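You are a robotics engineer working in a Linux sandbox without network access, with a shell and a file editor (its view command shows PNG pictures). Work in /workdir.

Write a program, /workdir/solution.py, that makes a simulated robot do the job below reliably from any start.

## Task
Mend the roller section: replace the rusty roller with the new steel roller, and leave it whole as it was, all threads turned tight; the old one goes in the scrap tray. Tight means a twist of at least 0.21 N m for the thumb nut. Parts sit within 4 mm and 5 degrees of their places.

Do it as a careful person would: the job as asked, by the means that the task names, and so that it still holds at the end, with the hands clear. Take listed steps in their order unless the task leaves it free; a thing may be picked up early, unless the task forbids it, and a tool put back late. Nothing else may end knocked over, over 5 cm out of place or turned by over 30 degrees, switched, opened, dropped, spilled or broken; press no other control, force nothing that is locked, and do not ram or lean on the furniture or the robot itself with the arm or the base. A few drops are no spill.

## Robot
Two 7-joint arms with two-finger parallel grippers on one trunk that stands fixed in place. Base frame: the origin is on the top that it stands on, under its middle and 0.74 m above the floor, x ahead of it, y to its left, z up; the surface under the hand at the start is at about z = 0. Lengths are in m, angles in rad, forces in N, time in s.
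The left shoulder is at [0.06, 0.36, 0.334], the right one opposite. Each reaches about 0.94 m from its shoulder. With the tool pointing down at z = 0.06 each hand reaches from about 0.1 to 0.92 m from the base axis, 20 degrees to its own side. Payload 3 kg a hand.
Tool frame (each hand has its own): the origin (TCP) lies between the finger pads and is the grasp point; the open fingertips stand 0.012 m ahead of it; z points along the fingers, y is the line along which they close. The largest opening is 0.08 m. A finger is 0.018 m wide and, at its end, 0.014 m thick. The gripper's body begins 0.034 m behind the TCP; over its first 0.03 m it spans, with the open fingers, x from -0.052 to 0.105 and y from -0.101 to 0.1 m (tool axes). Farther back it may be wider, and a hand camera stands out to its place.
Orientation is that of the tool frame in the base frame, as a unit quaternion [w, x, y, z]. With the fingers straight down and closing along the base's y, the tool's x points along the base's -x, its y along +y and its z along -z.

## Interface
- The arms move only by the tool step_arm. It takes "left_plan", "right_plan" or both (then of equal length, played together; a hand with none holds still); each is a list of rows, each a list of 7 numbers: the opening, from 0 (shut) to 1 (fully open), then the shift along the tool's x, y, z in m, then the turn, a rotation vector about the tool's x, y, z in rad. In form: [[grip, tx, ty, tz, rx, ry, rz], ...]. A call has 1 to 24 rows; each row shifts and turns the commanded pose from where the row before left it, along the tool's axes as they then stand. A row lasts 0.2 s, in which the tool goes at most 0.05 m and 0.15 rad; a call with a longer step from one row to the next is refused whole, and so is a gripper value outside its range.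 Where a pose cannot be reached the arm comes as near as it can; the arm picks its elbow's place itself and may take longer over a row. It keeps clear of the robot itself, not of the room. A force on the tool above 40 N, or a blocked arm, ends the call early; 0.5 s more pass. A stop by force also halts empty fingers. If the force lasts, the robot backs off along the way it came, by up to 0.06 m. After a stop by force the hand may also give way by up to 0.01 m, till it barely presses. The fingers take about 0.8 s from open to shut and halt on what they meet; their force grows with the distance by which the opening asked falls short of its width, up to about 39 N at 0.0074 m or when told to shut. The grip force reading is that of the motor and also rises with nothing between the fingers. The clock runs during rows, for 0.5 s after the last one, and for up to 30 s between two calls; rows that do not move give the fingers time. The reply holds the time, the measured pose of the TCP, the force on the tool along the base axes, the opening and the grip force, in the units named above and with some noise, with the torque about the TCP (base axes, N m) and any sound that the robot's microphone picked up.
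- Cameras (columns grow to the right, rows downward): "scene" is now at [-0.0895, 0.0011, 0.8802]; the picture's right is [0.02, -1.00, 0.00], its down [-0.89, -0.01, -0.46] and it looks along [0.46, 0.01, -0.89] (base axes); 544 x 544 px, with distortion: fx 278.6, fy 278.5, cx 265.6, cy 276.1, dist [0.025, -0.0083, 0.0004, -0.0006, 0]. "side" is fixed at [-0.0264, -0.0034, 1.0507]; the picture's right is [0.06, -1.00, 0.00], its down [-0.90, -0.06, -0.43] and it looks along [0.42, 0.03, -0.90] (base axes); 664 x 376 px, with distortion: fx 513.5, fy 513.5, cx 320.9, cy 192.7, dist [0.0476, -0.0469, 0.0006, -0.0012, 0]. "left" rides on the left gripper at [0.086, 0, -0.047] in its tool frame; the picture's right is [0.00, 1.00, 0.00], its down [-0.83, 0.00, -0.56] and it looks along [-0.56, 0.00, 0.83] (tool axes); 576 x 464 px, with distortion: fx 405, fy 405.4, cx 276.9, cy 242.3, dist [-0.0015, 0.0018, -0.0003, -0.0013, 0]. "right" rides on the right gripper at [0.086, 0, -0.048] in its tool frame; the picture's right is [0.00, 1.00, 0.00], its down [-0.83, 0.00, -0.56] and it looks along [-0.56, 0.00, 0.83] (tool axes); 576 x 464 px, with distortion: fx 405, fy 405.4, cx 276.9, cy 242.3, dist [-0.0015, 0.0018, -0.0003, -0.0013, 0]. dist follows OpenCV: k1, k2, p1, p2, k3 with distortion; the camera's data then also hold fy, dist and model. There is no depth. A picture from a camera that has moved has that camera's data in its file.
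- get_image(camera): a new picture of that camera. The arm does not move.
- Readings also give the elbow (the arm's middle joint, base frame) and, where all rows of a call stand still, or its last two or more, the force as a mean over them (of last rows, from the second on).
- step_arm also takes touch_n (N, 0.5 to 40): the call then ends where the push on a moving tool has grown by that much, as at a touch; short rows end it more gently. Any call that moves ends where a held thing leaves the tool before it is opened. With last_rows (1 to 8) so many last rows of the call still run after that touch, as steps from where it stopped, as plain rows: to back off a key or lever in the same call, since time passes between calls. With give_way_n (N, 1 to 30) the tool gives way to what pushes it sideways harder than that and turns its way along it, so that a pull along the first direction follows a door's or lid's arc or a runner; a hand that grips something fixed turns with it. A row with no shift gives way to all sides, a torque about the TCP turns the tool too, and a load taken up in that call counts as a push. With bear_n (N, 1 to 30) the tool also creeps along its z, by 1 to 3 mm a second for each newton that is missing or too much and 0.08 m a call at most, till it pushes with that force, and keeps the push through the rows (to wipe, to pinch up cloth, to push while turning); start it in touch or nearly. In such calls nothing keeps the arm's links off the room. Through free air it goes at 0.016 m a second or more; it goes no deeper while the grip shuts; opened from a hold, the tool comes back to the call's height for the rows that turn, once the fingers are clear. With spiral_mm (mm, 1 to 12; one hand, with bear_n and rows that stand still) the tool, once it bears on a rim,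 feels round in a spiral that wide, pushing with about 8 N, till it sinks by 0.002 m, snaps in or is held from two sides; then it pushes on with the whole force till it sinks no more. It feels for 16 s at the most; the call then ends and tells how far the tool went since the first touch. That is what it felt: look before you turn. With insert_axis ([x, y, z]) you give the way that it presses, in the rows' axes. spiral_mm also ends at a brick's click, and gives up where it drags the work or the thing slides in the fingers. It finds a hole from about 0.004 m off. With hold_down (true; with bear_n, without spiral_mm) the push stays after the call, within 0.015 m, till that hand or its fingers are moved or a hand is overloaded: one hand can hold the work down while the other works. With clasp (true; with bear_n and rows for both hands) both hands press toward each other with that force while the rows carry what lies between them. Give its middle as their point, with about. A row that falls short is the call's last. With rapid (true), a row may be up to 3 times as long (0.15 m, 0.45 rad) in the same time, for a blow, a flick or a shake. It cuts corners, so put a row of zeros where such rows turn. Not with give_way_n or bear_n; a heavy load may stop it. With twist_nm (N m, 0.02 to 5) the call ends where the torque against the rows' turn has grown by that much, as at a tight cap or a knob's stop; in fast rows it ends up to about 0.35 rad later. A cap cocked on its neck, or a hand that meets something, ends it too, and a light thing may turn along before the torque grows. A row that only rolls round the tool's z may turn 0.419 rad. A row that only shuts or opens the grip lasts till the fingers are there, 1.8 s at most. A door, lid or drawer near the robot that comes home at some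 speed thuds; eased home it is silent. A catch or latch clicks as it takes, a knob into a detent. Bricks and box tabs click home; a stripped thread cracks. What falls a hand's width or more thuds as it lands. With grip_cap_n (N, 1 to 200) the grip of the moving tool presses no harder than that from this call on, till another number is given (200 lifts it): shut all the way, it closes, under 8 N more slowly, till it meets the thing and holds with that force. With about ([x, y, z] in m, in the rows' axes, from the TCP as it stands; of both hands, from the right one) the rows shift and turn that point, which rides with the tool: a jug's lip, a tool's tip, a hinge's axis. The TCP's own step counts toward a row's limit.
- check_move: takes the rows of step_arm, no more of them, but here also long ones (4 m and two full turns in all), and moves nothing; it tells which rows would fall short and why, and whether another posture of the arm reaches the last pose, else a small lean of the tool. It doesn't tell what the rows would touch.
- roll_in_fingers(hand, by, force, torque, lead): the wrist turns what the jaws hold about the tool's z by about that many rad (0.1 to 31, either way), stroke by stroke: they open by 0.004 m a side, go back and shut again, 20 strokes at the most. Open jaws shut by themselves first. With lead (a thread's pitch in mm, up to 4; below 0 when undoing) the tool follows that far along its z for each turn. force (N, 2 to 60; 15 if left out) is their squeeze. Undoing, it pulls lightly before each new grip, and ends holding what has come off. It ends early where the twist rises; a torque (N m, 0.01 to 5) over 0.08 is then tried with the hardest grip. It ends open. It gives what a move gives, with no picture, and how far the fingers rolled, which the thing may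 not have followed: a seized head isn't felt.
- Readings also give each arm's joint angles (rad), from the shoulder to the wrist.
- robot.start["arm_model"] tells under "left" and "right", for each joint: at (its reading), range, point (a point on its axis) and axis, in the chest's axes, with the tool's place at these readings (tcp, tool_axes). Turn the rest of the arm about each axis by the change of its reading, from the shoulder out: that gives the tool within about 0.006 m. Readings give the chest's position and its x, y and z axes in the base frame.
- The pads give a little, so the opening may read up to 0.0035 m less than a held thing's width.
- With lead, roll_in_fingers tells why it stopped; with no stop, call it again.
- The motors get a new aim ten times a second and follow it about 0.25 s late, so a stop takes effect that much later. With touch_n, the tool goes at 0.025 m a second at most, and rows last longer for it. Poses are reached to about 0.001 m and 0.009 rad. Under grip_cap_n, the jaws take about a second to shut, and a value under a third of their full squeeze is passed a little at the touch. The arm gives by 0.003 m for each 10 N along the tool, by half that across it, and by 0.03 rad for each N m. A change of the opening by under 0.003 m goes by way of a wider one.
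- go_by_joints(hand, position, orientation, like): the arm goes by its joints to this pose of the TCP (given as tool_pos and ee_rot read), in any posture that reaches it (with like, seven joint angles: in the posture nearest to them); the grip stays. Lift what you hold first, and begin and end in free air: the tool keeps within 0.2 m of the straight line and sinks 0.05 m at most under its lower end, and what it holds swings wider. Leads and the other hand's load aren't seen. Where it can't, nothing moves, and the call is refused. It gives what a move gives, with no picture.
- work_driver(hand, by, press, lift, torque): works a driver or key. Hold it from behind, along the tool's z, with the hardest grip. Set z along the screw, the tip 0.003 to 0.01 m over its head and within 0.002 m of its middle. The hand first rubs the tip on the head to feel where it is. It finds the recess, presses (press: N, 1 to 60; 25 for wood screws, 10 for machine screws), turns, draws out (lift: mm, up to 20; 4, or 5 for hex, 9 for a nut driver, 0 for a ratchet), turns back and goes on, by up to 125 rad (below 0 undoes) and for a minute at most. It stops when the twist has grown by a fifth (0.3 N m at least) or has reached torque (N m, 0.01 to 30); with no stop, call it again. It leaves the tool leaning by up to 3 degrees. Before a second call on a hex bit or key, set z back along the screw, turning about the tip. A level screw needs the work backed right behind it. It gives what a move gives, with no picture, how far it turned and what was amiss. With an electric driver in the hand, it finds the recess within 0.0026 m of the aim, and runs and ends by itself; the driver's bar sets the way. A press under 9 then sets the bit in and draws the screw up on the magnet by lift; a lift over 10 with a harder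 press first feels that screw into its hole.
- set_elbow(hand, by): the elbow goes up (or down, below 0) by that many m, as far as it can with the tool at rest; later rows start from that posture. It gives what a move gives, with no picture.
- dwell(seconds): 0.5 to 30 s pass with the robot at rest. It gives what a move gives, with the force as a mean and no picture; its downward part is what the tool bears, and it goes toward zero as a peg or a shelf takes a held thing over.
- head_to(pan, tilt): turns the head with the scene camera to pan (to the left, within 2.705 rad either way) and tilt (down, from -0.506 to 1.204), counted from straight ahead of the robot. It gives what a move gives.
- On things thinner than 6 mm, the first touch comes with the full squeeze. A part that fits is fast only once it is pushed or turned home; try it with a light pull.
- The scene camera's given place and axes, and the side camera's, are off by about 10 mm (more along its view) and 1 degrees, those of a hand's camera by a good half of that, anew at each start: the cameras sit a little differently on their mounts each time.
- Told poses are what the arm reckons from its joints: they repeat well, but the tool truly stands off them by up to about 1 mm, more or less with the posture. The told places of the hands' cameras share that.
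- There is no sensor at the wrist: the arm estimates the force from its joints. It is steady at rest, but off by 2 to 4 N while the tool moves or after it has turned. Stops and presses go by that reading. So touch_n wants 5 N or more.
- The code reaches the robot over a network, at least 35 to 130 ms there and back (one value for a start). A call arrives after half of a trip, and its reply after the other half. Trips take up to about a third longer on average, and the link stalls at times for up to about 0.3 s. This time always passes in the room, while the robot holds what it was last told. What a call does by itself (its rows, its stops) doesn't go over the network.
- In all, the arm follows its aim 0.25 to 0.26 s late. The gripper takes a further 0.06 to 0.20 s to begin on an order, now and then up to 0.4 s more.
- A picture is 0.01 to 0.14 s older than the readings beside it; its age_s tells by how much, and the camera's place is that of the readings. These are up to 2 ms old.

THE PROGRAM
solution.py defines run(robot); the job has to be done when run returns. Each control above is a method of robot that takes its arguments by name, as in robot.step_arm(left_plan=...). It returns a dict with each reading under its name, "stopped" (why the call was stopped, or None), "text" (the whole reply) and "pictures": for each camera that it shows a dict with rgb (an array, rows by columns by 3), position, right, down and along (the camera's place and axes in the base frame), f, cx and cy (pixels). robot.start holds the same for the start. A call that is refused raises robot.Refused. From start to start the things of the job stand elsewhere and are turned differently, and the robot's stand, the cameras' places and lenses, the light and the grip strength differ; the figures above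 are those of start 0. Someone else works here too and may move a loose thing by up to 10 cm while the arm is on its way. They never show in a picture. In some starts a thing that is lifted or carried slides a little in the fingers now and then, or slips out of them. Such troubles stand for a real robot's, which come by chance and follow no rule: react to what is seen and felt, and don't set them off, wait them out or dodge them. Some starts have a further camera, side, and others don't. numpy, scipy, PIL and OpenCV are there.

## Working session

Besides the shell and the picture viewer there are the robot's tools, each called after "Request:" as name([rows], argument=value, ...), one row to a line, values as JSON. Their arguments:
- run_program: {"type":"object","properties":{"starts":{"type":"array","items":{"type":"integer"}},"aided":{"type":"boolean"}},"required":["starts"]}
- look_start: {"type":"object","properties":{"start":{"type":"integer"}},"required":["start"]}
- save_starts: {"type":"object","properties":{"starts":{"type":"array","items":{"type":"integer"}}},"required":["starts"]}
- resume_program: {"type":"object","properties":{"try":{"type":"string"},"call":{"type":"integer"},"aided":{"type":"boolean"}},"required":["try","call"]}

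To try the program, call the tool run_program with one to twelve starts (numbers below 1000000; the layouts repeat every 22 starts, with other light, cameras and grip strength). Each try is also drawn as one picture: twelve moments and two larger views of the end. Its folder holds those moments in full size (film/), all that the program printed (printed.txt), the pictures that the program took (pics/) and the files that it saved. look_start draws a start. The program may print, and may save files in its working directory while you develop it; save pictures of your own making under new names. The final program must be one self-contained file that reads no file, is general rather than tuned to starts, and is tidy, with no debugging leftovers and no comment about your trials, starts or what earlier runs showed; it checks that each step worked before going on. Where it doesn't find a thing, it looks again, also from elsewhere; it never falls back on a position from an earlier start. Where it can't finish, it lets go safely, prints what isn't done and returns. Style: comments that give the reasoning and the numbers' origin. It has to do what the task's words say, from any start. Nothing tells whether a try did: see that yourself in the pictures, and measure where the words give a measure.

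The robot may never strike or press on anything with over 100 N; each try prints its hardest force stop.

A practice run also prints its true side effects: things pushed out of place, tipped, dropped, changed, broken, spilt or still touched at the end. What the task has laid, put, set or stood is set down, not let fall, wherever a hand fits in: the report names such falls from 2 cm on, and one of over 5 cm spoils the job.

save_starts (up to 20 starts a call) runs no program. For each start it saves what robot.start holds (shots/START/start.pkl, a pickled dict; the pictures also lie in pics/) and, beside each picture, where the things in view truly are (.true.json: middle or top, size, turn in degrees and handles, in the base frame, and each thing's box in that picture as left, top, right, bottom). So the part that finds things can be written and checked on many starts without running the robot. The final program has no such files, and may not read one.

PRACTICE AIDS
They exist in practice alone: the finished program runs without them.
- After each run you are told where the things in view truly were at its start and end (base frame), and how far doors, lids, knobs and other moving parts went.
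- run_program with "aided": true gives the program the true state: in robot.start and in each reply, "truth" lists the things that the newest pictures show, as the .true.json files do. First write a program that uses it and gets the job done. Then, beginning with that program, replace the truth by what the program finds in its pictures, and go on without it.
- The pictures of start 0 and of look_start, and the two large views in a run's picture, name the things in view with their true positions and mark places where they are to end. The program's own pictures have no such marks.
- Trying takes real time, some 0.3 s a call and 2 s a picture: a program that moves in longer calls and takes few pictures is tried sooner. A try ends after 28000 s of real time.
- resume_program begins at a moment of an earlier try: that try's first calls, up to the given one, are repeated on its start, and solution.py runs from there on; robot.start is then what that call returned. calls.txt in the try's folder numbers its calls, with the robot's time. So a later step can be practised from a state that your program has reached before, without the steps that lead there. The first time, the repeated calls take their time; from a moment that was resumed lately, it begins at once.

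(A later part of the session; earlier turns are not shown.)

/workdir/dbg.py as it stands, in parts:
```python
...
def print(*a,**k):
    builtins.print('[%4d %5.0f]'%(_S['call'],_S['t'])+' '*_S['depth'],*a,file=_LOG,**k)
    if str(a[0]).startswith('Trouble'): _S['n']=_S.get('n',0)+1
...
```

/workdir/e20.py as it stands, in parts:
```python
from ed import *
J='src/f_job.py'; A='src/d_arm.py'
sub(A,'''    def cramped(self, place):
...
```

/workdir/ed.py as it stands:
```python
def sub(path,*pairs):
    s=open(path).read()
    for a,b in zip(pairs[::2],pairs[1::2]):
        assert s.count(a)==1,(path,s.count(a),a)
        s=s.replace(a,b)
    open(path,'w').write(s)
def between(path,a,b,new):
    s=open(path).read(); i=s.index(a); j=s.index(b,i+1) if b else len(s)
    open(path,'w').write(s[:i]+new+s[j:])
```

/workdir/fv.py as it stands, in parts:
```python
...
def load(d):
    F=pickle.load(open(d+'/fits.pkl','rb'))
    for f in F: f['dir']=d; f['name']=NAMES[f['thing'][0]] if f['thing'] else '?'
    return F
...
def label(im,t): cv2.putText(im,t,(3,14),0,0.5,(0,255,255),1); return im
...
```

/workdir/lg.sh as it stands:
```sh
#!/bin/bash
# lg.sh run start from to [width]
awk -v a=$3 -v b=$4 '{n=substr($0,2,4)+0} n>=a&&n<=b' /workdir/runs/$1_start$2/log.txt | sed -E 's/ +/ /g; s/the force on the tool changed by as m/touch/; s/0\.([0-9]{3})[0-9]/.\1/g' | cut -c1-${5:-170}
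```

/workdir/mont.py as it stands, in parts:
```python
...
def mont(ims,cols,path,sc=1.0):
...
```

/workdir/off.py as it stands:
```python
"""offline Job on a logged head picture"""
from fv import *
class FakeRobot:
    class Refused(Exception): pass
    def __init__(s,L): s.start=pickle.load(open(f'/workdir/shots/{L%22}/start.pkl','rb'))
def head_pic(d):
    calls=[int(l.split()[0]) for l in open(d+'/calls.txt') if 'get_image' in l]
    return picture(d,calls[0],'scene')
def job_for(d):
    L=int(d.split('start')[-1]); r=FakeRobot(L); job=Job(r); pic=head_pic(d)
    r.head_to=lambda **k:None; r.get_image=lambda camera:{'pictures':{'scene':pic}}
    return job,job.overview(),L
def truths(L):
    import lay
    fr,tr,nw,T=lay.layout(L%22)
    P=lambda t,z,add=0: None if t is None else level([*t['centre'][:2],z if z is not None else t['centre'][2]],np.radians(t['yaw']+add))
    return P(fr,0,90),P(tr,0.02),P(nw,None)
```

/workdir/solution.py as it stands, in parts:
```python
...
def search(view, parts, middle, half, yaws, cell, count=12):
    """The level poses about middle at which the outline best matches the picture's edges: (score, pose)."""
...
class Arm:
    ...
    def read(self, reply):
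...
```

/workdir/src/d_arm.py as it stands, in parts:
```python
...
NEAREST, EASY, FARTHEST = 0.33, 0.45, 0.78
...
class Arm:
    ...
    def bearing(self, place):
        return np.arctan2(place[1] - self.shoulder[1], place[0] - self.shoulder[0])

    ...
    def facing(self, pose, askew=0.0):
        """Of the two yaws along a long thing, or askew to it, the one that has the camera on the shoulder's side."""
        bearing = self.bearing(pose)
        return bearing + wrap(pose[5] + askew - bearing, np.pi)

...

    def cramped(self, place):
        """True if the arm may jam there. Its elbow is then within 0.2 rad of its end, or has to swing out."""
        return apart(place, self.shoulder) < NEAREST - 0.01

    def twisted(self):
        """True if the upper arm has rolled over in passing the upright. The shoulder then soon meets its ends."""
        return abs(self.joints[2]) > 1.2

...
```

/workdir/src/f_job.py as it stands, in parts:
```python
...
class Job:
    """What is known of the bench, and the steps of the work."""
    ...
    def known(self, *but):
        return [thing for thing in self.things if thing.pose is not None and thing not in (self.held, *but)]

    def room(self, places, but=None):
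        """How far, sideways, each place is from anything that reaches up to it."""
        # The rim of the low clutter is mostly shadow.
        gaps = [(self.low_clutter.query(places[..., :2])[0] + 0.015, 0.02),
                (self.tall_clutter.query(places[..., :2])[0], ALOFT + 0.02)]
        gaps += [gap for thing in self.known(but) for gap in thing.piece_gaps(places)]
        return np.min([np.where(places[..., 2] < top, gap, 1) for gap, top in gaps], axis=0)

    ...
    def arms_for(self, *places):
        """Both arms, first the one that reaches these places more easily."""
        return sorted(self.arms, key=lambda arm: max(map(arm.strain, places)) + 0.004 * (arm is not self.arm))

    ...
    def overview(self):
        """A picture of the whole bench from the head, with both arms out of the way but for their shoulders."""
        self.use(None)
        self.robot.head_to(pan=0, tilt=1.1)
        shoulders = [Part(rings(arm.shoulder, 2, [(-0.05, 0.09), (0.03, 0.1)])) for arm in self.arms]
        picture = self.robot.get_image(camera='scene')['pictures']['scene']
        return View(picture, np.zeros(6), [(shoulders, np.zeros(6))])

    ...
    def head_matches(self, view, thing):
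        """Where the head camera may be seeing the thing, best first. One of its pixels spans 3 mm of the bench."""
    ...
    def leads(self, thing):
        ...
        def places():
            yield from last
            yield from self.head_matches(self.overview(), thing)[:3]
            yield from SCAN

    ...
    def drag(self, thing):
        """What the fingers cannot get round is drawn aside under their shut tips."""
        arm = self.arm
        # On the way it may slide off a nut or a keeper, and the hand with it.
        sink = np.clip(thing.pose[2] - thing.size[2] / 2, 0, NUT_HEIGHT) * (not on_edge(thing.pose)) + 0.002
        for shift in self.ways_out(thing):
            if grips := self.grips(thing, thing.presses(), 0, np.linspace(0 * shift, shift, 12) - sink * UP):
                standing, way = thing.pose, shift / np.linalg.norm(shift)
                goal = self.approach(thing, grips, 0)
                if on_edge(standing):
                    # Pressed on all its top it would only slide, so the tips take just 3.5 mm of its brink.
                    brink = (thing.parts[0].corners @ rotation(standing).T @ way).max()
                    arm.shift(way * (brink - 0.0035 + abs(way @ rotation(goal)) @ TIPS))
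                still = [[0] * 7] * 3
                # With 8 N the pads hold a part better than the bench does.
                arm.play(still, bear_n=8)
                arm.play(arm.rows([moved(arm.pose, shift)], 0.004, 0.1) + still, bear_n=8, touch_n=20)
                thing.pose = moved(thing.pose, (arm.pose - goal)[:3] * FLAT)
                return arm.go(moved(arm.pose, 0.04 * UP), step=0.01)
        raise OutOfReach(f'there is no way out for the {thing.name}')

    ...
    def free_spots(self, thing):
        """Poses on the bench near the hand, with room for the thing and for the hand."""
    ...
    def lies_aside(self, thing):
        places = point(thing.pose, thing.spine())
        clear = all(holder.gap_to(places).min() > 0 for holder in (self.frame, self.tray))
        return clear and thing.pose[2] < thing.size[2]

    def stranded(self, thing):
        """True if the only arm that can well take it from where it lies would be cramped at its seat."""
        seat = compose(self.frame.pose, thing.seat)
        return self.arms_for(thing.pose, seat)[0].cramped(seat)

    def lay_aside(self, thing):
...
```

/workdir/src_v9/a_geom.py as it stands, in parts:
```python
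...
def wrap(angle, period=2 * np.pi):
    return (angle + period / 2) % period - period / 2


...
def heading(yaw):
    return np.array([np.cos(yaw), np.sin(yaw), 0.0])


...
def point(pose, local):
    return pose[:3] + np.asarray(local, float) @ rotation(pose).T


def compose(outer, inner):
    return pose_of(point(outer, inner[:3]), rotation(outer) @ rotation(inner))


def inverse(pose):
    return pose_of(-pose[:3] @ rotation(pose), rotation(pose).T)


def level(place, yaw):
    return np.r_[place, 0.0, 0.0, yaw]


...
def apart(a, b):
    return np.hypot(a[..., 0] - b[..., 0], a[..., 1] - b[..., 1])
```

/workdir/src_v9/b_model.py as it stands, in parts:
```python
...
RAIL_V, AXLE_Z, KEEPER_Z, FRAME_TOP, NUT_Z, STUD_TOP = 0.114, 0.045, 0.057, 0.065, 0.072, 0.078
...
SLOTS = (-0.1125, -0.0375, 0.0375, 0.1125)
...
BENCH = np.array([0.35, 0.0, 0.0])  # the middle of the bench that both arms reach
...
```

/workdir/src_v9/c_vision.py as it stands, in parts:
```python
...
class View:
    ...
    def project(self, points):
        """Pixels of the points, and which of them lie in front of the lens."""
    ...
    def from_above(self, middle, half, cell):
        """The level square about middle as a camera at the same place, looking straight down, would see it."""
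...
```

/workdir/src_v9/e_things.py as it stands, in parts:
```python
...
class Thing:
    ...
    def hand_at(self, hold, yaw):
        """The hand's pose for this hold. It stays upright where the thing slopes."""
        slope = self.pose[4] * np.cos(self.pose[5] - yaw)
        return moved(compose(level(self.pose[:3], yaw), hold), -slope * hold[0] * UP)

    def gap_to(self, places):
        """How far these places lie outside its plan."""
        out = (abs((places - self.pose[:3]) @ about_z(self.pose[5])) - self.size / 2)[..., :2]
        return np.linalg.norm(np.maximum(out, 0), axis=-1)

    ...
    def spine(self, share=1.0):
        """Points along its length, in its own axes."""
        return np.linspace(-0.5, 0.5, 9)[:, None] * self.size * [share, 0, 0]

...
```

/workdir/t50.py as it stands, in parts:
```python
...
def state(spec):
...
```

```bash
cd /workdir; export OMP_NUM_THREADS=1; cat > t51.py <<'E'
"""offline parking sequence"""
from t50 import *
def sim(spec):
    job,view,L,f=state(spec); job.held=None
    first=next(f for f in load('runs/'+spec.split(':')[0]) if all(p is not None for p in f['poses']) and f['by']!='calibrate' and f['name'].startswith('nut'))
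    for t,p in zip(job.things,first['poses']): t.pose=p
    out=['L%d'%(L%22)]
    for t in [job.new]+job.nuts+job.keepers:
        if job.lies_aside(t) and not job.stranded(t): continue
        arm=job.arm=job.arms_for(t.pose)[0]
        yaw=arm.bearing(t.pose) if t.round else arm.facing(t.pose)
        arm.pose=t.hand_at(t.holds[0],yaw); job.in_hand=compose(inverse(arm.pose),t.pose); job.held=t; arm.pose[2]=t.carry
        t.pose=job.free_spots(t)[0]; job.held=None; t.handled=True
        out.append('%s %s %s spans %.2f/%.2f room %.3f str %s'%(t.name,arm.side,t.pose[[0,1,5]].round(2),*[apart(t.pose,a.shoulder) for a in job.arms],job.room(point(t.pose,t.spine()),but=t).min(),job.stranded(t)))
    ab=view.from_above(BENCH,0.7,0.003); im=ab.rgb.astype(np.uint8).copy()
    def dots(P,c):
        px=ab.project(np.c_[P[:,:2],np.zeros(len(P))])[0].round().astype(int); px=px[((px>=0)&(px<len(im))).all(axis=1)]
        im[px[:,1],px[:,0]]=c
    dots(job.tall_clutter.data,(255,0,0))
    for a in job.arms:
        for r,c in((0.33,(255,255,0)),(0.78,(0,255,255))):
            dots(np.array([a.shoulder+r*heading(t) for t in np.linspace(-3.14,3.14,900)]),c)
    for t in job.known():
        g=np.array([[x,y,0] for x in np.linspace(-.5,.5,90) for y in(-.5,.5)]+[[x,y,0] for y in np.linspace(-.5,.5,90) for x in(-.5,.5)])*t.size
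        dots(point(t.pose,g),(255,0,255))
    print('\n  '.join(out))
    return label(cv2.resize(np.rot90(im)[90:360].copy(),None,fx=1.5,fy=1.5),'L%d'%(L%22))
if __name__=='__main__':
    with mp.Pool(2) as p: R=p.map(sim,sys.argv[1:])
    mont(R,2,'v/a.png')
    for L in range(22):
        job=Job(FakeRobot(L)); fr,tr,nw=truths(L); fr[5]=wrap(fr[5],np.pi); job.frame.pose,job.new.pose=fr,nw
        r=[]
        for u in SLOTS:
            job.new.seat=level([u,0,AXLE_Z],np.pi/2); r.append(int(job.stranded(job.new)))
        print(L,r,'gap to frame %.3f'%job.frame.gap_to(point(nw,job.new.spine())).min(),end=' | ')
E
python t51.py 046_start347:319 046_start341:329 046_start342:367 046_start334:292
```

```text
L17
  new roller right [0.32 0.16 0.66] spans 0.34/0.58 room 0.094 str False
  thumb nut left [ 0.42 -0.36 -2.72] spans 0.80/0.36 room 0.067 str False
  thumb nut left [ 0.42  0.09 -0.36] spans 0.44/0.58 room 0.070 str False
  keeper left [ 0.43  0.34 -1.15] spans 0.37/0.79 room 0.056 str False
  keeper left [0.48 0.05 0.03] spans 0.52/0.58 room 0.031 str False
L4
  thumb nut right [ 0.42 -0.08  0.55] spans 0.57/0.45 room 0.063 str False
  thumb nut right [ 0.4   0.36 -0.63] spans 0.34/0.80 room 0.061 str False
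  keeper right [ 0.48 -0.2   1.33] spans 0.70/0.44 room 0.055 str False
  keeper right [ 0.44 -0.44  2.9 ] spans 0.89/0.39 room 0.045 str False
L11
  new roller right [0.34 0.14 2.26] spans 0.36/0.57 room 0.079 str False
  thumb nut left [ 0.42 -0.36  2.63] spans 0.80/0.36 room 0.052 str False
  thumb nut left [ 0.44  0.14 -1.29] spans 0.44/0.63 room 0.055 str False
  keeper left [ 0.4   0.34 -0.9 ] spans 0.34/0.77 room 0.058 str False
  keeper left [0.43 0.38 2.24] spans 0.37/0.83 room 0.032 str False
L12
  new roller left [ 0.44 -0.17  2.  ] spans 0.66/0.43 room 0.070 str False
  thumb nut right [ 0.48 -0.34 -0.22] spans 0.81/0.42 room 0.058 str False
  thumb nut right [ 0.34  0.38 -2.19] spans 0.28/0.79 room 0.053 str False
  keeper right [ 0.43 -0.42  2.92] spans 0.86/0.37 room 0.055 str False
  keeper right [ 0.38 -0.19  1.74] spans 0.64/0.37 room 0.021 str False
0 [0, 0, 0, 0] gap to frame 0.098 | 1 [0, 0, 0, 0] gap to frame 0.079 | 2 [0, 0, 0, 0] gap to frame 0.082 | 3 [0, 0, 0, 0] gap to frame 0.053 | 4 [0, 0, 0, 0] gap to frame 0.066 | 5 [0, 0, 0, 0] gap to frame 0.057 | 6 [0, 0, 0, 0] gap to frame 0.047 | 7 [1, 0, 0, 0] gap to frame 0.060 | 8 [0, 0, 0, 0] gap to frame 0.069 | 9 [0, 0, 0, 0] gap to frame 0.055 | 10 [0, 0, 0, 0] gap to frame 0.046 | 11 [1, 1, 0, 0] gap to frame 0.025 | 12 [1, 1, 0, 0] gap to frame 0.062 | 13 [0, 0, 0, 0] gap to frame 0.070 | 14 [0, 0, 0, 0] gap to frame 0.064 | 15 [1, 0, 0, 0] gap to frame 0.063 | 16 [0, 0, 0, 0] gap to frame 0.093 | 17 [1, 1, 0, 0] gap to frame 0.064 | 18 [0, 0, 0, 0] gap to frame 0.078 | 19 [0, 0, 0, 0] gap to frame 0.079 | 20 [0, 0, 0, 0] gap to frame 0.041 | 21 [0, 0, 0, 0] gap to frame 0.109 | 
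```

View /workdir/v/a.png

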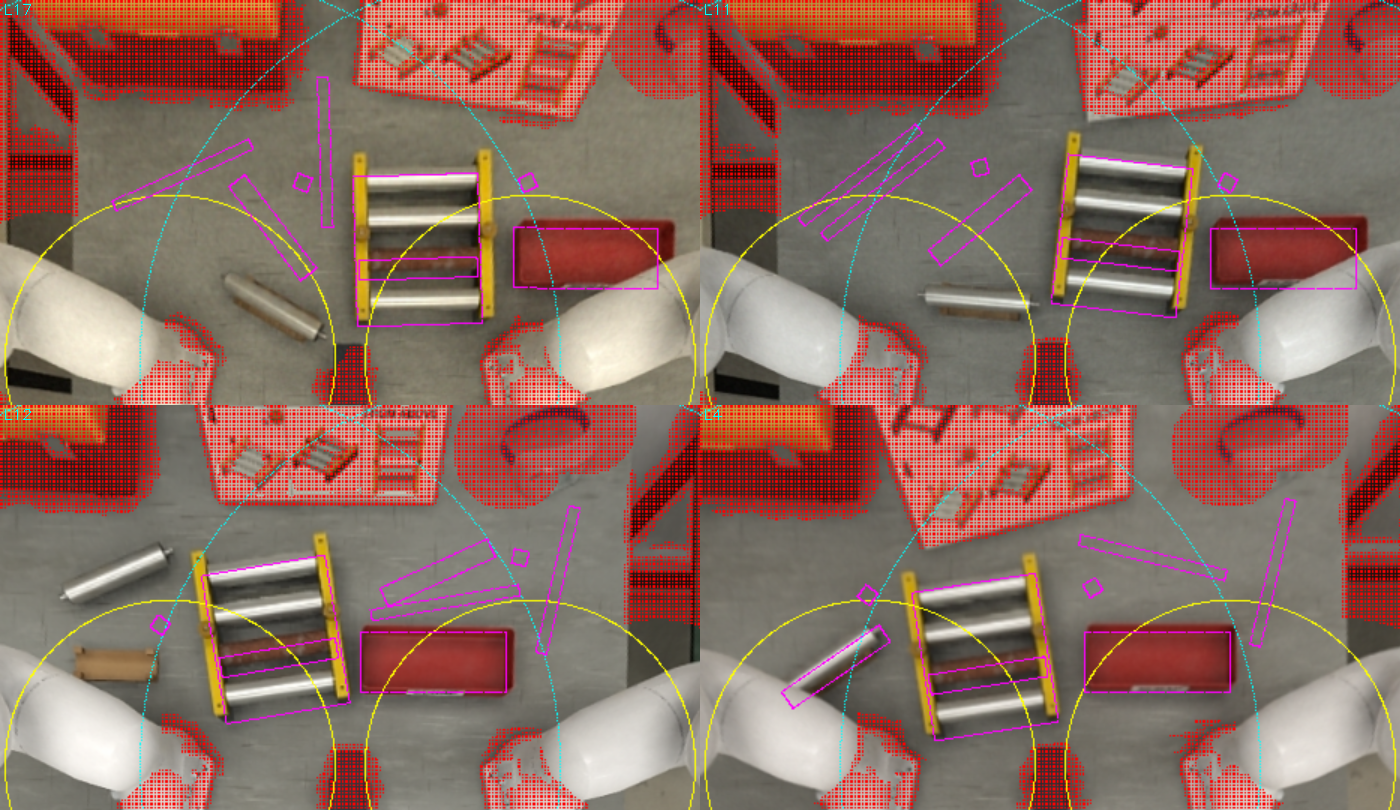

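```bash
cd /workdir; export OMP_NUM_THREADS=1; cat > e21.py <<'E'
from ed import *
J='src/f_job.py'; A='src/d_arm.py'
between(A,'    def cramped(self, place):','    def twisted(self):','')
sub(J,'''        """True if the only arm that can well take it from where it lies would be cramped at its seat."""
        seat = compose(self.frame.pose, thing.seat)
        return self.arms_for(thing.pose, seat)[0].cramped(seat)
''','''        """True if the arm that can take it from where it lies would seat it too near its shoulder, and might jam."""
        seat = compose(self.frame.pose, thing.seat)
        return apart(seat, self.arms_for(thing.pose, seat)[0].shoulder) + abs(thing.holds[0][0]) < NEAREST
''',
'''            yield from self.head_matches(self.overview(), thing)[:3]
''','''            if thing.round and thing.handled:
                # A nut that rolls away stops at a rail, which hides it from most sides.
                sides = itertools.product((-0.075, 0.075), (-RAIL_V - 0.03, RAIL_V + 0.03), [0])
                beside = [compose(self.frame.pose, level(side, 0)) for side in sides]
                yield from sorted(beside, key=lambda place: apart(place, thing.pose))[:2]
            yield from self.head_matches(self.overview(), thing)[:3]
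''')
E
python e21.py; python - <<'E'
from off import *
for L in range(22):
    job=Job(FakeRobot(L)); fr,tr,nw=truths(L); fr[5]=wrap(fr[5],np.pi); job.frame.pose,job.new.pose=fr,nw
    job.new.seat=level([SLOTS[1],0,AXLE_Z],np.pi/2); seat=compose(fr,job.new.seat)
    print(L,int(job.stranded(job.new)),'%.3f'%apart(seat,job.arms_for(nw,seat)[0].shoulder),end=' | ')
E
cat res.py; cat prep.py; cat x2.py
```

```text
0 0 0.449 | 1 0 0.376 | 2 0 0.354 | 3 0 0.479 | 4 0 0.516 | 5 0 0.513 | 6 0 0.424 | 7 0 0.347 | 8 0 0.408 | 9 0 0.475 | 10 0 0.439 | 11 0 0.306 | 12 0 0.305 | 13 0 0.504 | 14 0 0.453 | 15 0 0.334 | 16 0 0.425 | 17 1 0.291 | 18 0 0.400 | 19 0 0.327 | 20 0 0.494 | 21 0 0.446 | """res.py RUN CALL ARM 'step:thing,...' [extra.py] : builds solution.py that goes on from that call"""
from off import *
import base64,subprocess
d='runs/'+sys.argv[1]; call=int(sys.argv[2]); side=sys.argv[3]
F=load(d); job,view,L=job_for(d)
cam=lambda f:f['shot'][1]
mounts={}
for f in F:
    if f['idle'] and f['mount'] is not None and cam(f)!='scene': mounts[cam(f)]=f['mount']
for f in F:
    if f['by']=='calibrate' or not f['idle']:
        if cam(f)!='scene' and cam(f) not in mounts or (f['by']!='measure' and np.abs(f['out'][1]).sum()>0): mounts[cam(f)]=f['out'][1]
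first=next(f for f in F if all(p is not None for p in f['poses']) and f['by']!='calibrate' and f['name'].startswith('nut'))
for t,p in zip(job.things,first['poses']): t.pose=p
job.map_clutter(view)
f=next((f for f in F if f['shot'][0]>call),F[-1])
st=dict(poses=f['poses'],held=f['held'],in_hand=f['in_hand'],idle=f['idle'],mounts=mounts,low=job.low_clutter.data.astype(np.float16),tall=job.tall_clutter.data.astype(np.float16),side=side,steps=sys.argv[4].replace('?',f['name']),call=call)
import zlib
code='''
import base64,zlib
_ST=pickle.loads(zlib.decompress(base64.b64decode(%r)))
_NM=['frame','tray','old','new','nut0','nut1','keeper0','keeper1']
def _restore(self):
    for t,p in zip(self.things,_ST['poses']): t.pose=p
    self.idle=_ST['idle']; self.held=None if _ST['held'] is None else self.things[_ST['held']]; self.in_hand=_ST['in_hand']
    self.low_clutter,self.tall_clutter=cKDTree(_ST['low'].astype(float)),cKDTree(_ST['tall'].astype(float))
    for a in self.arms:
        a.mount=_ST['mounts'][a.side]
        if a.side==_ST['side']:
            self.arm=a
            if self.held: a.opening=0
    self.old.seat=self.new.seat=level([[u for u in SLOTS if u not in self.idle][0],0,AXLE_Z],np.pi/2); self.frame.parts=bare_frame_parts(self.idle)
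def _work(self):
    _restore(self)
    for t in self.things[2:]: t.handled=t is self.held or (t is not self.new and np.linalg.norm(t.pose[:3]-point(self.frame.pose,t.seat[:3]))>0.005)
    self.things[_NM.index(_ST['steps'].split(',')[0].split(':')[1])].handled=True
    for s in _ST['steps'].split(','):
        a,b=s.split(':')
        _S['t0']=_S['t']
        if not self.attempt(getattr(self,a),self.things[_NM.index(b)]): print('Not done',s); break
    self.use(None)
Job.work=_work
_run2=run
def run(robot):
    prep(robot); _S['call']=_ST['call']+2; _S['t0']=_S['t']=robot.start['t']; _LIMIT['t']=robot.start['t']+2500; _run2(robot)
'''%base64.b64encode(zlib.compress(pickle.dumps(st)))
open('/tmp/res_part.py','w').write(code)
r=subprocess.run(['./mk.sh','dbg.py','prep.py','/tmp/res_part.py']+sys.argv[5:],capture_output=True,text=True); print(r.stdout,r.stderr)
print(st['steps'],f['held'])

def prep(robot):
    np.set_printoptions(precision=3,suppress=True,linewidth=200)
    pics={}
    for s in ('left','right'):
        r=robot.get_image(camera=s); pics.update(r['pictures'])
    robot.start=dict(robot.start); robot.start.update({k:v for k,v in r.items() if k!='arm_model'}); robot.start['pictures']=pics

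_LIMIT.update(troubles=3,step=330)
```

```bash
cd /workdir; export OMP_NUM_THREADS=1; cat t37.py | head -30; python t37.py 046_start339:623 046_start339:629 046_start339:632 046_start339:635 046_start339:649 046_start339:642; python res.py 046_start339 622 right put_on:nut1
```

```text
"""t37.py RUN_start:call ... pictures at or after those calls"""
from fv import *
ims=[]
for a in sys.argv[1:]:
    d,c=a.split(':'); d='runs/'+d
    calls=[int(l.split()[0]) for l in open(d+'/calls.txt') if 'get_image' in l]
    pics=sorted((p for p in glob.glob(d+'/pics/*.png') if '/000_' not in p),key=lambda p:int(p.split('/')[-1].split('_')[0]))
    k=next(k for k,x in enumerate(calls) if x>=int(c)); ims.append(label(cv2.imread(pics[k])[...,::-1].copy(),'%s %d'%(d[5:],calls[k])))
mont(ims,3 if len(ims)!=4 else 2,'v/a.png',0.8)
1913 solution.py
 
put_on:nut1 None
```

View /workdir/v/a.png

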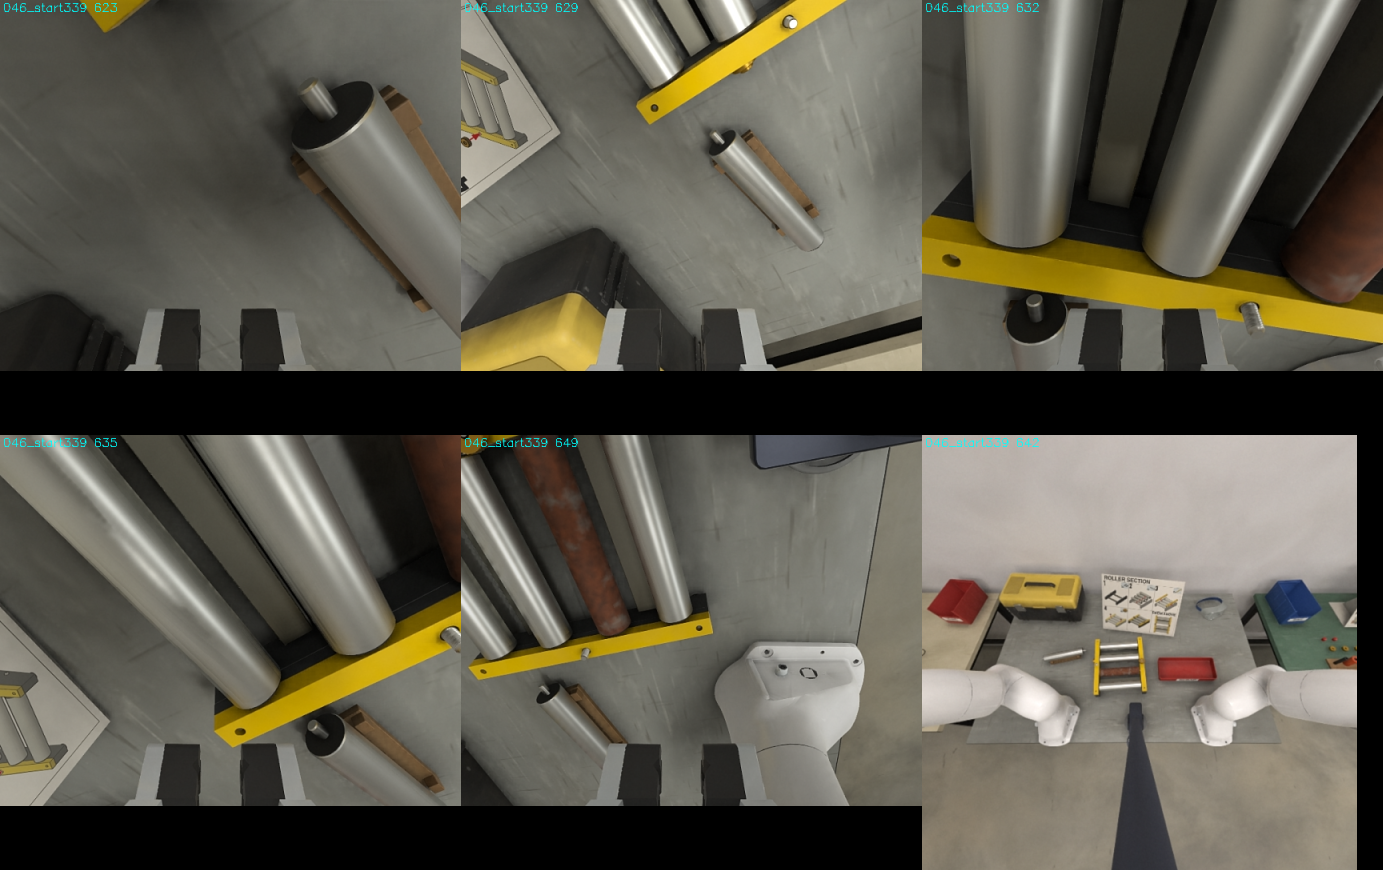

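Request:
resume_program(try="046_start339", call=622, aided=true)

```text
start 339: the program ran to its end; ended at 2232 s after 541 calls; force stops 1, the hardest at 40 N; side effects: none; picture: runs/047_start339/film.png
truly, at the start (base frame, m): roller section frame middle [0.279, 0.081, 0.039], turned -86.0 degrees; steel roller middle [0.166, 0.073, 0.045], turned -86.0 degrees; steel roller middle [0.346, 0.383, 0.028], turned -76.0 degrees; steel roller middle [0.316, 0.083, 0.045], turned -86.0 degrees; steel roller middle [0.391, 0.089, 0.045], turned -86.0 degrees; yellow keeper bar middle [0.271, 0.195, 0.057], turned -86.0 degrees; yellow keeper bar middle [0.286, -0.033, 0.057], turned -86.0 degrees; thumb nut middle [0.271, 0.195, 0.072], turned -86.0 degrees; thumb nut middle [0.286, -0.033, 0.072], turned -86.0 degrees; rusty roller middle [0.241, 0.078, 0.045], turned -86.0 degrees; scrap tray top [0.265, -0.265, 0.004], turned -90.0 degrees; leaflet middle [0.601, -0.029, 0.133], turned -98.0 degrees; tool box lid middle [0.689, 0.52, 0.167], turned to -0.0 degrees (shut 0.0, open 105.0); roller cradle middle [0.346, 0.383, 0.01], turned -76.0 degrees; tool box middle [0.69, 0.52, 0.062], turned -92.0 degrees; safety goggles middle [0.68, -0.47, 0.037], turned -65.0 degrees
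truly, at the end (base frame, m): roller section frame middle [0.279, 0.081, 0.039], turned -86.0 degrees; steel roller middle [0.166, 0.073, 0.045], turned -86.0 degrees; steel roller middle [0.346, 0.383, 0.028], turned -77.0 degrees; steel roller middle [0.316, 0.083, 0.045], turned -86.0 degrees; steel roller middle [0.391, 0.089, 0.045], turned -86.0 degrees; yellow keeper bar middle [0.271, 0.195, 0.057], turned -86.0 degrees; yellow keeper bar middle [0.286, -0.033, 0.057], turned -86.0 degrees; thumb nut middle [0.314, 0.22, 0.015], turned 10.0 degrees; thumb nut middle [0.286, -0.033, 0.072], turned -86.0 degrees; rusty roller middle [0.241, 0.078, 0.045], turned -86.0 degrees; scrap tray top [0.265, -0.265, 0.004], turned -90.0 degrees
truly, parts that move: tool box lid turns from 0 (shut) to 105 (open) degrees: -0 at the start, -0 to -0 on the way, -0 at the end
[ 718  1273] Trouble: the thumb nut cannot be brought into the hand.
[ 799  1446] Trouble: the thumb nut cannot be brought into the hand.
[ 905  1680] Trouble: the thumb nut cannot be brought into the hand.
[ 992  1866] Trouble: the thumb nut cannot be brought into the hand.
[1077  2046] Trouble: the thumb nut cannot be brought into the hand.
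[1155  2212] Trouble: the thumb nut cannot be brought into the hand.
[1163  2232] Not done put_on:nut1
[1163  2232] END cpu 281
```

```bash
cd /workdir; ./lg.sh 047 339 0 760 200 | grep -v unreach | head -70; ./lg.sh 047 339 0 3000 200 | grep -i -E "force|40" | grep -i stop | head
```

```text
[ 624 1060] put_on thumb nut right
[ 627 1062] measure thumb nut 0.00 [0.437 0.31 0.007 0. 0. 0.394] d [0. 0. 0. 0. 0. 0.] ERR [123.5 90.3 -7.5] 0.0 tilt 90 | 0:0/40 3:0/11
[ 627 1062] best_fit thumb nut 0.65 [ 0.389 0.312 0.017 1.557 0.001 -1.413] ERR [75. 92.1 1.7] 0.0 tilt 90
[ 630 1071] measure thumb nut 0.55 [ 0.389 0.312 0.016 1.584 0.001 -1.538] d [ -0.1 0.3 -0.5 27.6 0.5 -125.5] ERR [74.8 92.4 1.2] 0.0 tilt 90 | 0:7/14 3:6/8
[ 630 1071] best_fit thumb nut 0.69 [ 0.348 0.31 0.016 3.142 -0. -0. ] ERR [33.7 89.6 1.3] 0.0 tilt 90
[ 633 1079] measure thumb nut 0.37 [ 0.345 0.312 0.018 3.141 0.001 -0. ] d [-2.3 2. 1.2 -0.3 1. -0. ] ERR [31.4 91.6 2.6] 0.0 tilt 90 | 0:9/25 3:2/5
[ 633 1079] best_fit thumb nut 0.50 [ 0.334 0.319 0.013 1.582 -0.003 1.769] ERR [20.1 99.2 -1.8] 0.0 tilt 90
[ 636 1087] best_fit thumb nut 0.65 [ 0.334 0.167 0.014 1.561 0. -1.511] ERR [ 19.9 -52.7 -0.9] 0.0 tilt 90
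[ 639 1096] measure thumb nut 0.00 [ 0.334 0.167 0.014 1.571 0. -1.511] d [ 0. 0. 0. 10.1 -0.3 0. ] ERR [ 19.9 -52.7 -0.9] 0.0 tilt 90 | 0:2/21 3:0/8
[ 639 1096] best_fit thumb nut 0.46 [ 0.359 0.122 0.084 1.617 0.002 -1.502] ERR [ 44.7 -98.4 69.3] 0.0 tilt 90
[ 642 1106] best_fit thumb nut 0.77 [ 0.314 0.214 0.014 1.6 -0.001 -3.041] ERR [ 0.1 -5.6 -1.1] 0.0 tilt 90
[ 646 1121] measure thumb nut 0.63 [ 0.317 0.215 0.013 1.615 -0.001 -3.024] d [ 2.9 0.5 -0.6 14.9 -0.5 16.5] ERR [ 3. -5.1 -1.7] 0.0 tilt 90 | 0:30/36 2:4/8 3:0/2
[ 646 1121] best_fit thumb nut 0.70 [ 0.316 0.22 0.014 1.527 -0.001 0.119] ERR [ 1.6 0.1 -0.8] 0.0 tilt 90
[ 646 1121] drag thumb nut right
[ 646 1121] ways_out thumb nut 2 [[-0.003, 0.025, -0.0], [0.003, -0.025, 0.0]]
[ 650 1142] measure thumb nut 1.00 [ 0.314 0.22 0.015 1.574 -0.003 0.182] d [-1.2 -0.4 0.6 46.2 -2. 62.9] ERR [ 0.4 -0.3 -0.2] 0.0 tilt 90 | 0:50/50 3:12/12
[ 665 1164] measure thumb nut 0.00 [0.31 0.257 0.015 3.142 0. 4.516] d [0. 0. 0. 0. 0. 0.] ERR [-4.3 36.6 -0.2] 0.0 tilt 90 | 0:0/45 2:0/12
[ 665 1164] best_fit thumb nut 0.61 [ 0.319 0.215 0.011 1.613 0.005 -2.964] ERR [ 4.6 -4.8 -4.1] 0.0 tilt 90
[ 668 1172] measure thumb nut 0.63 [ 0.317 0.216 0.014 1.603 -0.004 -2.976] d [ -2.1 0.3 3. -10.2 -8.9 -11.3] ERR [ 2.6 -4.4 -1.1] 0.0 tilt 90 | 0:30/36 2:4/8 3:0/2
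[ 668 1172] best_fit thumb nut 0.69 [0.316 0.22 0.013 1.51 0.004 0.144] ERR [ 2. 0.1 -1.6] 0.0 tilt 90
[ 668 1172] drag thumb nut right
[ 668 1172] ways_out thumb nut 2 [[-0.004, 0.025, -0.0], [0.004, -0.025, 0.0]]
[ 672 1187] measure thumb nut 0.99 [ 0.315 0.22 0.015 1.572 -0.001 0.18 ] d [-1.3 -0.2 1.3 62. -5.1 36.7] ERR [ 0.7 -0.2 -0.4] 0.0 tilt 90 | 0:49/50 3:12/12
[ 684 1206] measure thumb nut 0.00 [0.31 0.258 0.015 3.142 0. 4.516] d [0. 0. 0. 0. 0. 0.] ERR [-4.1 37.7 -0.4] 0.0 tilt 90 | 0:0/45 2:0/12
[ 684 1206] best_fit thumb nut 0.70 [0.316 0.22 0.012 1.522 0.008 0.126] ERR [ 2.5 0.2 -2.8] 0.0 tilt 90
[ 684 1206] drag thumb nut right
[ 684 1206] ways_out thumb nut 2 [[-0.003, 0.025, -0.0], [0.003, -0.025, 0.0]]
[ 688 1222] measure thumb nut 1.00 [0.315 0.22 0.014 1.574 0.002 0.181] d [-1.4 -0.4 2.3 51.3 -6.4 55. ] ERR [ 1. -0.2 -0.5] 0.0 tilt 90 | 0:50/50 3:12/12
[ 703 1244] measure thumb nut 0.00 [0.311 0.258 0.014 3.142 0. 4.516] d [0. 0. 0. 0. 0. 0.] ERR [-3.3 37.5 -0.5] 0.0 tilt 90 | 0:0/45 2:0/12
[ 703 1244] best_fit thumb nut 0.70 [0.316 0.221 0.013 1.52 0.007 0.146] ERR [ 2. 0.5 -1.8] 0.0 tilt 90
[ 703 1244] drag thumb nut right
[ 703 1244] ways_out thumb nut 2 [[-0.004, 0.025, -0.0], [0.004, -0.025, 0.0]]
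[ 707 1260] measure thumb nut 1.00 [ 0.315 0.22 0.014 1.575 -0.005 0.18 ] d [ -1. -0.8 0.7 55.5 -11.1 34. ] ERR [ 1. -0.3 -1.1] 0.0 tilt 90 | 0:50/50 3:12/12
[ 717 1271] stop: touch z .018 F [-0.6, 0.6, -1.0] grip 0.0 32.8
[ 718 1273] Trouble: the thumb nut cannot be brought into the hand.
[ 718 1273] recover right
[ 720 1276] put_on thumb nut right
[ 724 1285] measure thumb nut 0.00 [0.31 0.255 0.014 3.142 0. 4.516] d [0. 0. 0. 0. 0. 0.] ERR [-4.4 34.5 -1.1] 0.0 tilt 90 | 0:0/45 2:0/12
[ 724 1285] best_fit thumb nut 0.95 [0.316 0.22 0.014 1.54 0.002 0.163] ERR [ 1.5 0.2 -1.2] 0.0 tilt 90
[ 724 1285] drag thumb nut right
[ 724 1285] ways_out thumb nut 2 [[-0.004, 0.025, -0.0], [0.004, -0.025, 0.0]]
[ 728 1301] measure thumb nut 1.00 [0.315 0.22 0.014 1.574 0.003 0.18 ] d [-0.6 -0.6 0.3 34. 1.2 16.9] ERR [ 0.9 -0.3 -0.8] 0.0 tilt 90 | 0:50/50 3:12/12
[ 743 1323] measure thumb nut 0.00 [0.31 0.256 0.014 3.142 0. 4.516] d [0. 0. 0. 0. 0. 0.] ERR [-4.4 36.4 -0.8] 0.0 tilt 90 | 0:0/45 2:0/12
[ 743 1323] best_fit thumb nut 0.71 [0.316 0.22 0.013 1.519 0.005 0.15 ] ERR [ 2.4 0.4 -2.3] 0.0 tilt 90
[ 743 1323] drag thumb nut right
[ 743 1323] ways_out thumb nut 2 [[-0.004, 0.025, -0.0], [0.004, -0.025, 0.0]]
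[ 747 1341] measure thumb nut 0.97 [ 0.315 0.22 0.014 1.576 -0.001 0.185] d [-1.4 -0.8 1.4 56.9 -5.3 34.6] ERR [ 1. -0.4 -0.9] 0.0 tilt 90 | 0:50/50 3:11/12
[ 848 1560] stop: the force on the tool passed its limi z .012 F [-1.9, 0.3, 0.0] grip .002 0.1
```

```bash
cd /workdir; python - <<'E'
import glob,re
for f in sorted(glob.glob('runs/0[34]*/log.txt')):
    L=open(f).read().split('\n'); brink='brink' in open(f.replace('log.txt','solution.py')).read()
    for i,l in enumerate(L):
        if 'drag thumb nut' in l:
            prev=[x for x in L[max(i-6,0):i] if 'ERR' in x and 'thumb' in x]
            if prev and re.search(r'tilt (8|9)\d$|tilt (8|9)\d ',prev[-1]):
                nxt=[x for x in L[i+2:i+60] if 'unreach' not in x][:9]
                print(f[5:17],'brink' if brink else 'plain',l[:6],L[i+1].split('nut')[-1][:50],'->',[re.search(r'tilt (\d+)',x).group(1) if 'tilt' in x else x.split(']')[1].split()[0] for x in nxt if ']' in x])
E
```

```text
046_start330 brink [ 644   2 [[0.01, -0.023, -0.0], [-0.01, 0.023, 0.0]] -> ['90', '0', '0', '0', 'grasp', '===', '1', '0', 'park']
046_start339 brink [ 276   2 [[-0.022, -0.012, 0.0], [0.022, 0.012, -0.0]] -> ['90', '90', '90', 'drag', 'ways_out', '90', '0', '0', '0']
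046_start339 brink [ 301   2 [[-0.022, -0.012, 0.0], [0.022, 0.012, -0.0]] -> ['90', '0', '0', '0', 'grasp', 'park', 'free_spots', 'stop:', 'stop:']
046_start339 brink [ 389   2 [[0.017, 0.018, -0.0], [-0.017, -0.018, 0.0]] -> ['90', '0', '0', '0', 'grasp', 'park', 'free_spots', 'stop:', 'stop:']
046_start339 brink [ 727   2 [[0.025, -0.002, -0.0], [-0.025, 0.002, 0.0]] -> ['90', '90', '90', '0', '90', 'overview', '90', 'Not', 'END']
047_start339 brink [ 646   2 [[-0.003, 0.025, -0.0], [0.003, -0.025, 0.0]] -> ['90', '90', '90', '90', '90', 'drag', 'ways_out', '90', '90']
047_start339 brink [ 668   2 [[-0.004, 0.025, -0.0], [0.004, -0.025, 0.0]] -> ['90', '90', '90', 'drag', 'ways_out', '90', '90', '90', 'drag']
047_start339 brink [ 684   2 [[-0.003, 0.025, -0.0], [0.003, -0.025, 0.0]] -> ['90', '90', '90', 'drag', 'ways_out', '90', 'stop:', 'Trouble:', 'recover']
047_start339 brink [ 703   2 [[-0.004, 0.025, -0.0], [0.004, -0.025, 0.0]] -> ['90', 'stop:', 'Trouble:', 'recover', 'put_on', '90', '90', 'drag', 'ways_out']
047_start339 brink [ 724   2 [[-0.004, 0.025, -0.0], [0.004, -0.025, 0.0]] -> ['90', '90', '90', 'drag', 'ways_out', '90', '90', '90', 'drag']
047_start339 brink [ 743   2 [[-0.004, 0.025, -0.0], [0.004, -0.025, 0.0]] -> ['90', '90', '90', 'drag', 'ways_out', '90', '90', '90', '90']
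047_start339 brink [ 762   2 [[-0.005, 0.024, -0.0], [0.005, -0.024, 0.0]] -> ['90', '90', '90', '90', '90', 'drag', 'ways_out', '90', 'Trouble:']
047_start339 brink [ 784   2 [[-0.004, 0.025, -0.0], [0.004, -0.025, 0.0]] -> ['90', 'Trouble:', 'recover', 'put_on', '90', '90', '90', '90', 'drag']
047_start339 brink [ 817   2 [[-0.0, 0.025, -0.0], [0.0, -0.025, 0.0]] -> ['90', '90', '90', 'drag', 'ways_out', '90', 'stop:', '90', '90']
047_start339 brink [ 834   2 [[-0.004, 0.025, -0.0], [0.004, -0.025, 0.0]] -> ['90', 'stop:', '90', '90', 'drag', 'ways_out', '90', '90', '90']
047_start339 brink [ 853   2 [[-0.003, 0.025, -0.0], [0.003, -0.025, 0.0]] -> ['90', '90', '90', '90', '90', 'drag', 'ways_out', '90', 'drag']
047_start339 brink [ 874   2 [[-0.005, 0.025, -0.0], [0.005, -0.025, 0.0]] -> ['90', 'drag', 'ways_out', 'twisted', 'twisted', 'twisted', '90', 'SAYS', 'SAYS']
047_start339 brink [ 886   2 [[-0.004, 0.025, -0.0], [0.004, -0.025, 0.0]] -> ['twisted', 'twisted', 'twisted', '90', 'SAYS', 'SAYS', 'SAYS', 'SAYS', 'SAYS']
047_start339 brink [ 920   2 [[-0.005, 0.025, -0.0], [0.005, -0.025, 0.0]] -> ['90', '90', '90', 'drag', 'ways_out', '90', '90', '90', '90']
047_start339 brink [ 939   2 [[-0.004, 0.025, -0.0], [0.004, -0.025, 0.0]] -> ['90', '90', '90', '90', '90', 'drag', 'ways_out', '90', '90']
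047_start339 brink [ 958   2 [[-0.004, 0.025, -0.0], [0.004, -0.025, 0.0]] -> ['90', '90', '90', '90', '90', 'drag', 'ways_out', '90', 'Trouble:']
047_start339 brink [ 977   2 [[-0.003, 0.025, -0.0], [0.003, -0.025, 0.0]] -> ['90', 'Trouble:', 'recover', 'put_on', '90', '90', 'drag', 'ways_out', '90']
047_start339 brink [1007   2 [[-0.003, 0.025, -0.0], [0.003, -0.025, 0.0]] -> ['90', '90', '90', '90', '90', 'drag', 'ways_out', '90', '90']
047_start339 brink [1024   2 [[-0.004, 0.025, -0.0], [0.004, -0.025, 0.0]] -> ['90', '90', '90', 'drag', 'ways_out', '90', '90', '90', 'drag']
047_start339 brink [1043   2 [[-0.003, 0.025, -0.0], [0.003, -0.025, 0.0]] -> ['90', '90', '90', 'drag', 'ways_out', '90', 'Trouble:', 'recover', 'put_on']
047_start339 brink [1062   2 [[-0.003, 0.025, -0.0], [0.003, -0.025, 0.0]] -> ['90', 'Trouble:', 'recover', 'put_on', '90', '90', 'drag', 'ways_out', '90']
047_start339 brink [1083   2 [[-0.003, 0.025, -0.0], [0.003, -0.025, 0.0]] -> ['90', '90', '90', '90', '90', 'drag', 'ways_out', '90', '90']
047_start339 brink [1105   2 [[-0.004, 0.025, -0.0], [0.004, -0.025, 0.0]] -> ['90', '90', '90', 'drag', 'ways_out', '90', '90', '90', 'drag']
047_start339 brink [1124   2 [[-0.004, 0.025, -0.0], [0.004, -0.025, 0.0]] -> ['90', '90', '90', 'drag', 'ways_out', '90', 'Trouble:', 'recover', 'Not']
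047_start339 brink [1140   2 [[-0.005, 0.025, -0.0], [0.005, -0.025, 0.0]] -> ['90', 'Trouble:', 'recover', 'Not', 'END']
```

```bash
cd /workdir; export OMP_NUM_THREADS=1; python t37.py 047_start339:650 047_start339:665 047_start339:672 047_start339:724; sed -n 1,1p runs/047_start339/calls.txt; grep -n "def nut_parts" -A14 src/b_model.py; sed -n 645,668p runs/047_start339/calls.txt
```

```text
1 1.2 s step_arm
89:def nut_parts(middle=np.zeros(3)):
90-    """The knurled wheel, the collar under it, and both mouths of the bore."""
91-    r, top = NUT_RADIUS, NUT_HEIGHT / 2
92-    low = top - WHEEL
93-    chamfered = [(low, r - 0.0005), (low + 0.0007, r), (top - 0.0009, r), (top, r - 0.0005)]
94-    wheel = Part(rings(middle, 2, chamfered), 'yellow')
95-    # The bore begins 0.8 mm in, under a countersink, and must not be hidden by the face round it.
96-    mouth = top - 0.0008
97-    wheel.planes = Part(rings(middle, 2, [(low, r), (mouth, r)])).planes
98-    collar = Part(rings(middle, 2, [(-mouth, COLLAR), (low, COLLAR)]))
99-    return [wheel, collar] + [disc(middle, face * mouth, BORE, 'light', -1) for face in (1, -1)]
100-
101-
102-def roller_parts(middle=np.zeros(3), axis=0, channels='light red'):
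103-    stub = np.array([(CAP_END, STUB_RADIUS), (STUB_END - 0.001, STUB_RADIUS), (STUB_END, STUB_RADIUS - 0.001)])
645 1121.0 s step_arm
646 1121.1 s get_image
647 1131.2 s check_move
648 1137.6 s step_arm
649 1141.7 s step_arm
650 1141.8 s get_image
651 1142.7 s step_arm
652 1143.5 s step_arm
653 1144.2 s step_arm
654 1145.1 s step_arm
655 1145.9 s step_arm
656 1146.7 s step_arm
657 1148.7 s step_arm
658 1149.7 s step_arm
659 1150.9 s step_arm
660 1153.5 s step_arm
661 1154.8 s step_arm
662 1155.5 s check_move
663 1160.9 s step_arm
664 1163.7 s step_arm
665 1163.7 s get_image
666 1169.4 s check_move
667 1171.7 s step_arm
668 1171.8 s get_imageTraceback (most recent call last):
  File "/workdir/t37.py", line 8, in <module>
    k=next(k for k,x in enumerate(calls) if x>=int(c)); ims.append(label(cv2.imread(pics[k])[...,::-1].copy(),'%s %d'%(d[5:],calls[k])))
                                                                                    ~~~~^^^
IndexError: list index out of range
```

View /workdir/v/a.png

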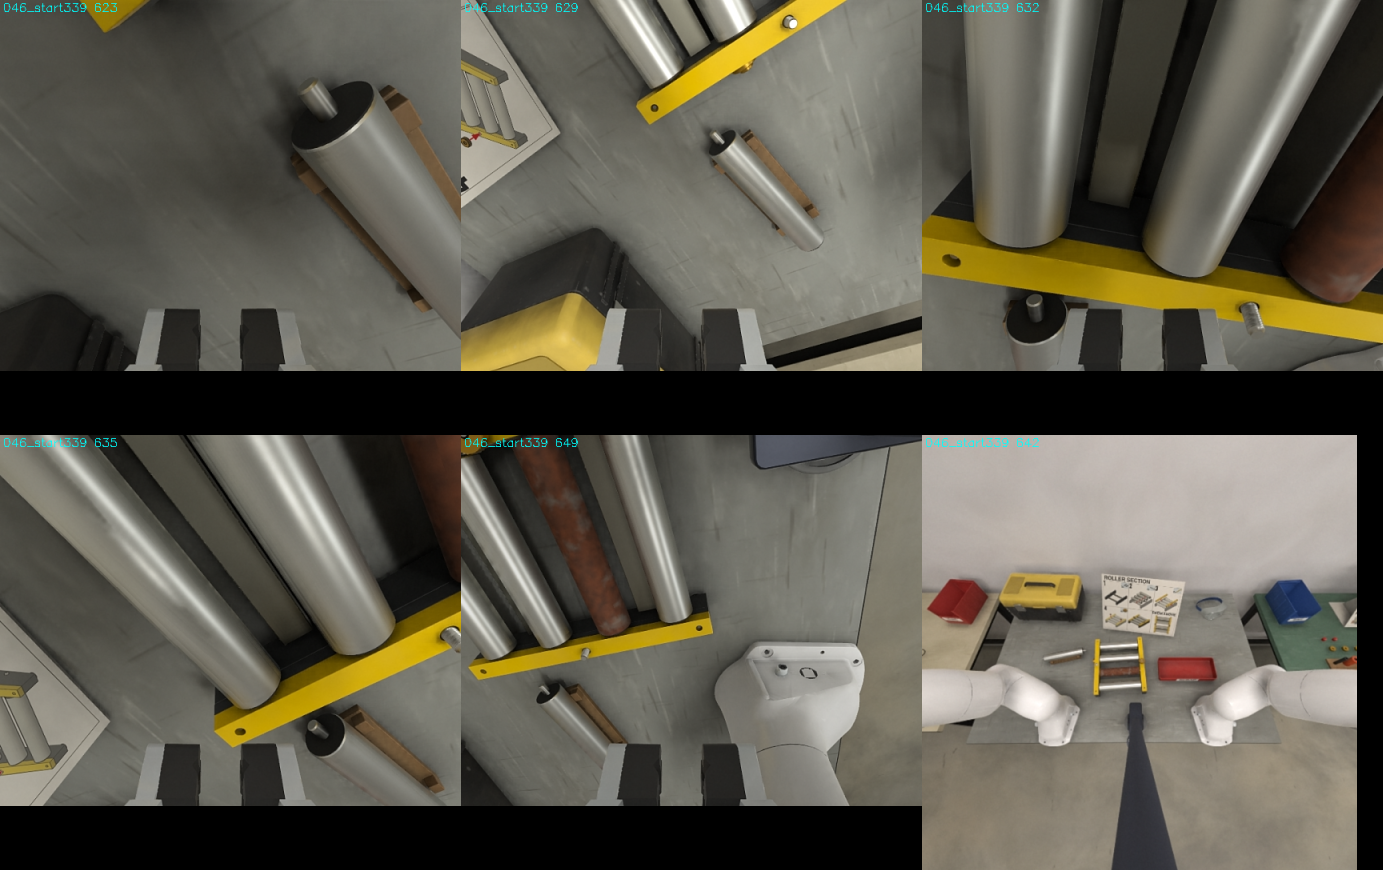

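```bash
cd /workdir; export OMP_NUM_THREADS=1; cat > e22.py <<'E'
from ed import *
J='src/f_job.py'
sub(J,'''                    # Pressed on all its top it would only slide, so the tips take just 3.5 mm of its brink.
''','''                    # Pressed on all its top it may only slide. With the tips on its brink, a quarter of its height
                    # wide, it topples if the bench's friction is over a quarter.
''','''brink - 0.0035 + ''','''brink - thing.size[1] / 4 + ''')
E
python e22.py; echo "_LIMIT.update(troubles=1,step=330)" > x3.py; python res.py 046_start339 622 right fetch:nut1 x3.py
```

```text
1915 solution.py
 
fetch:nut1 None
```

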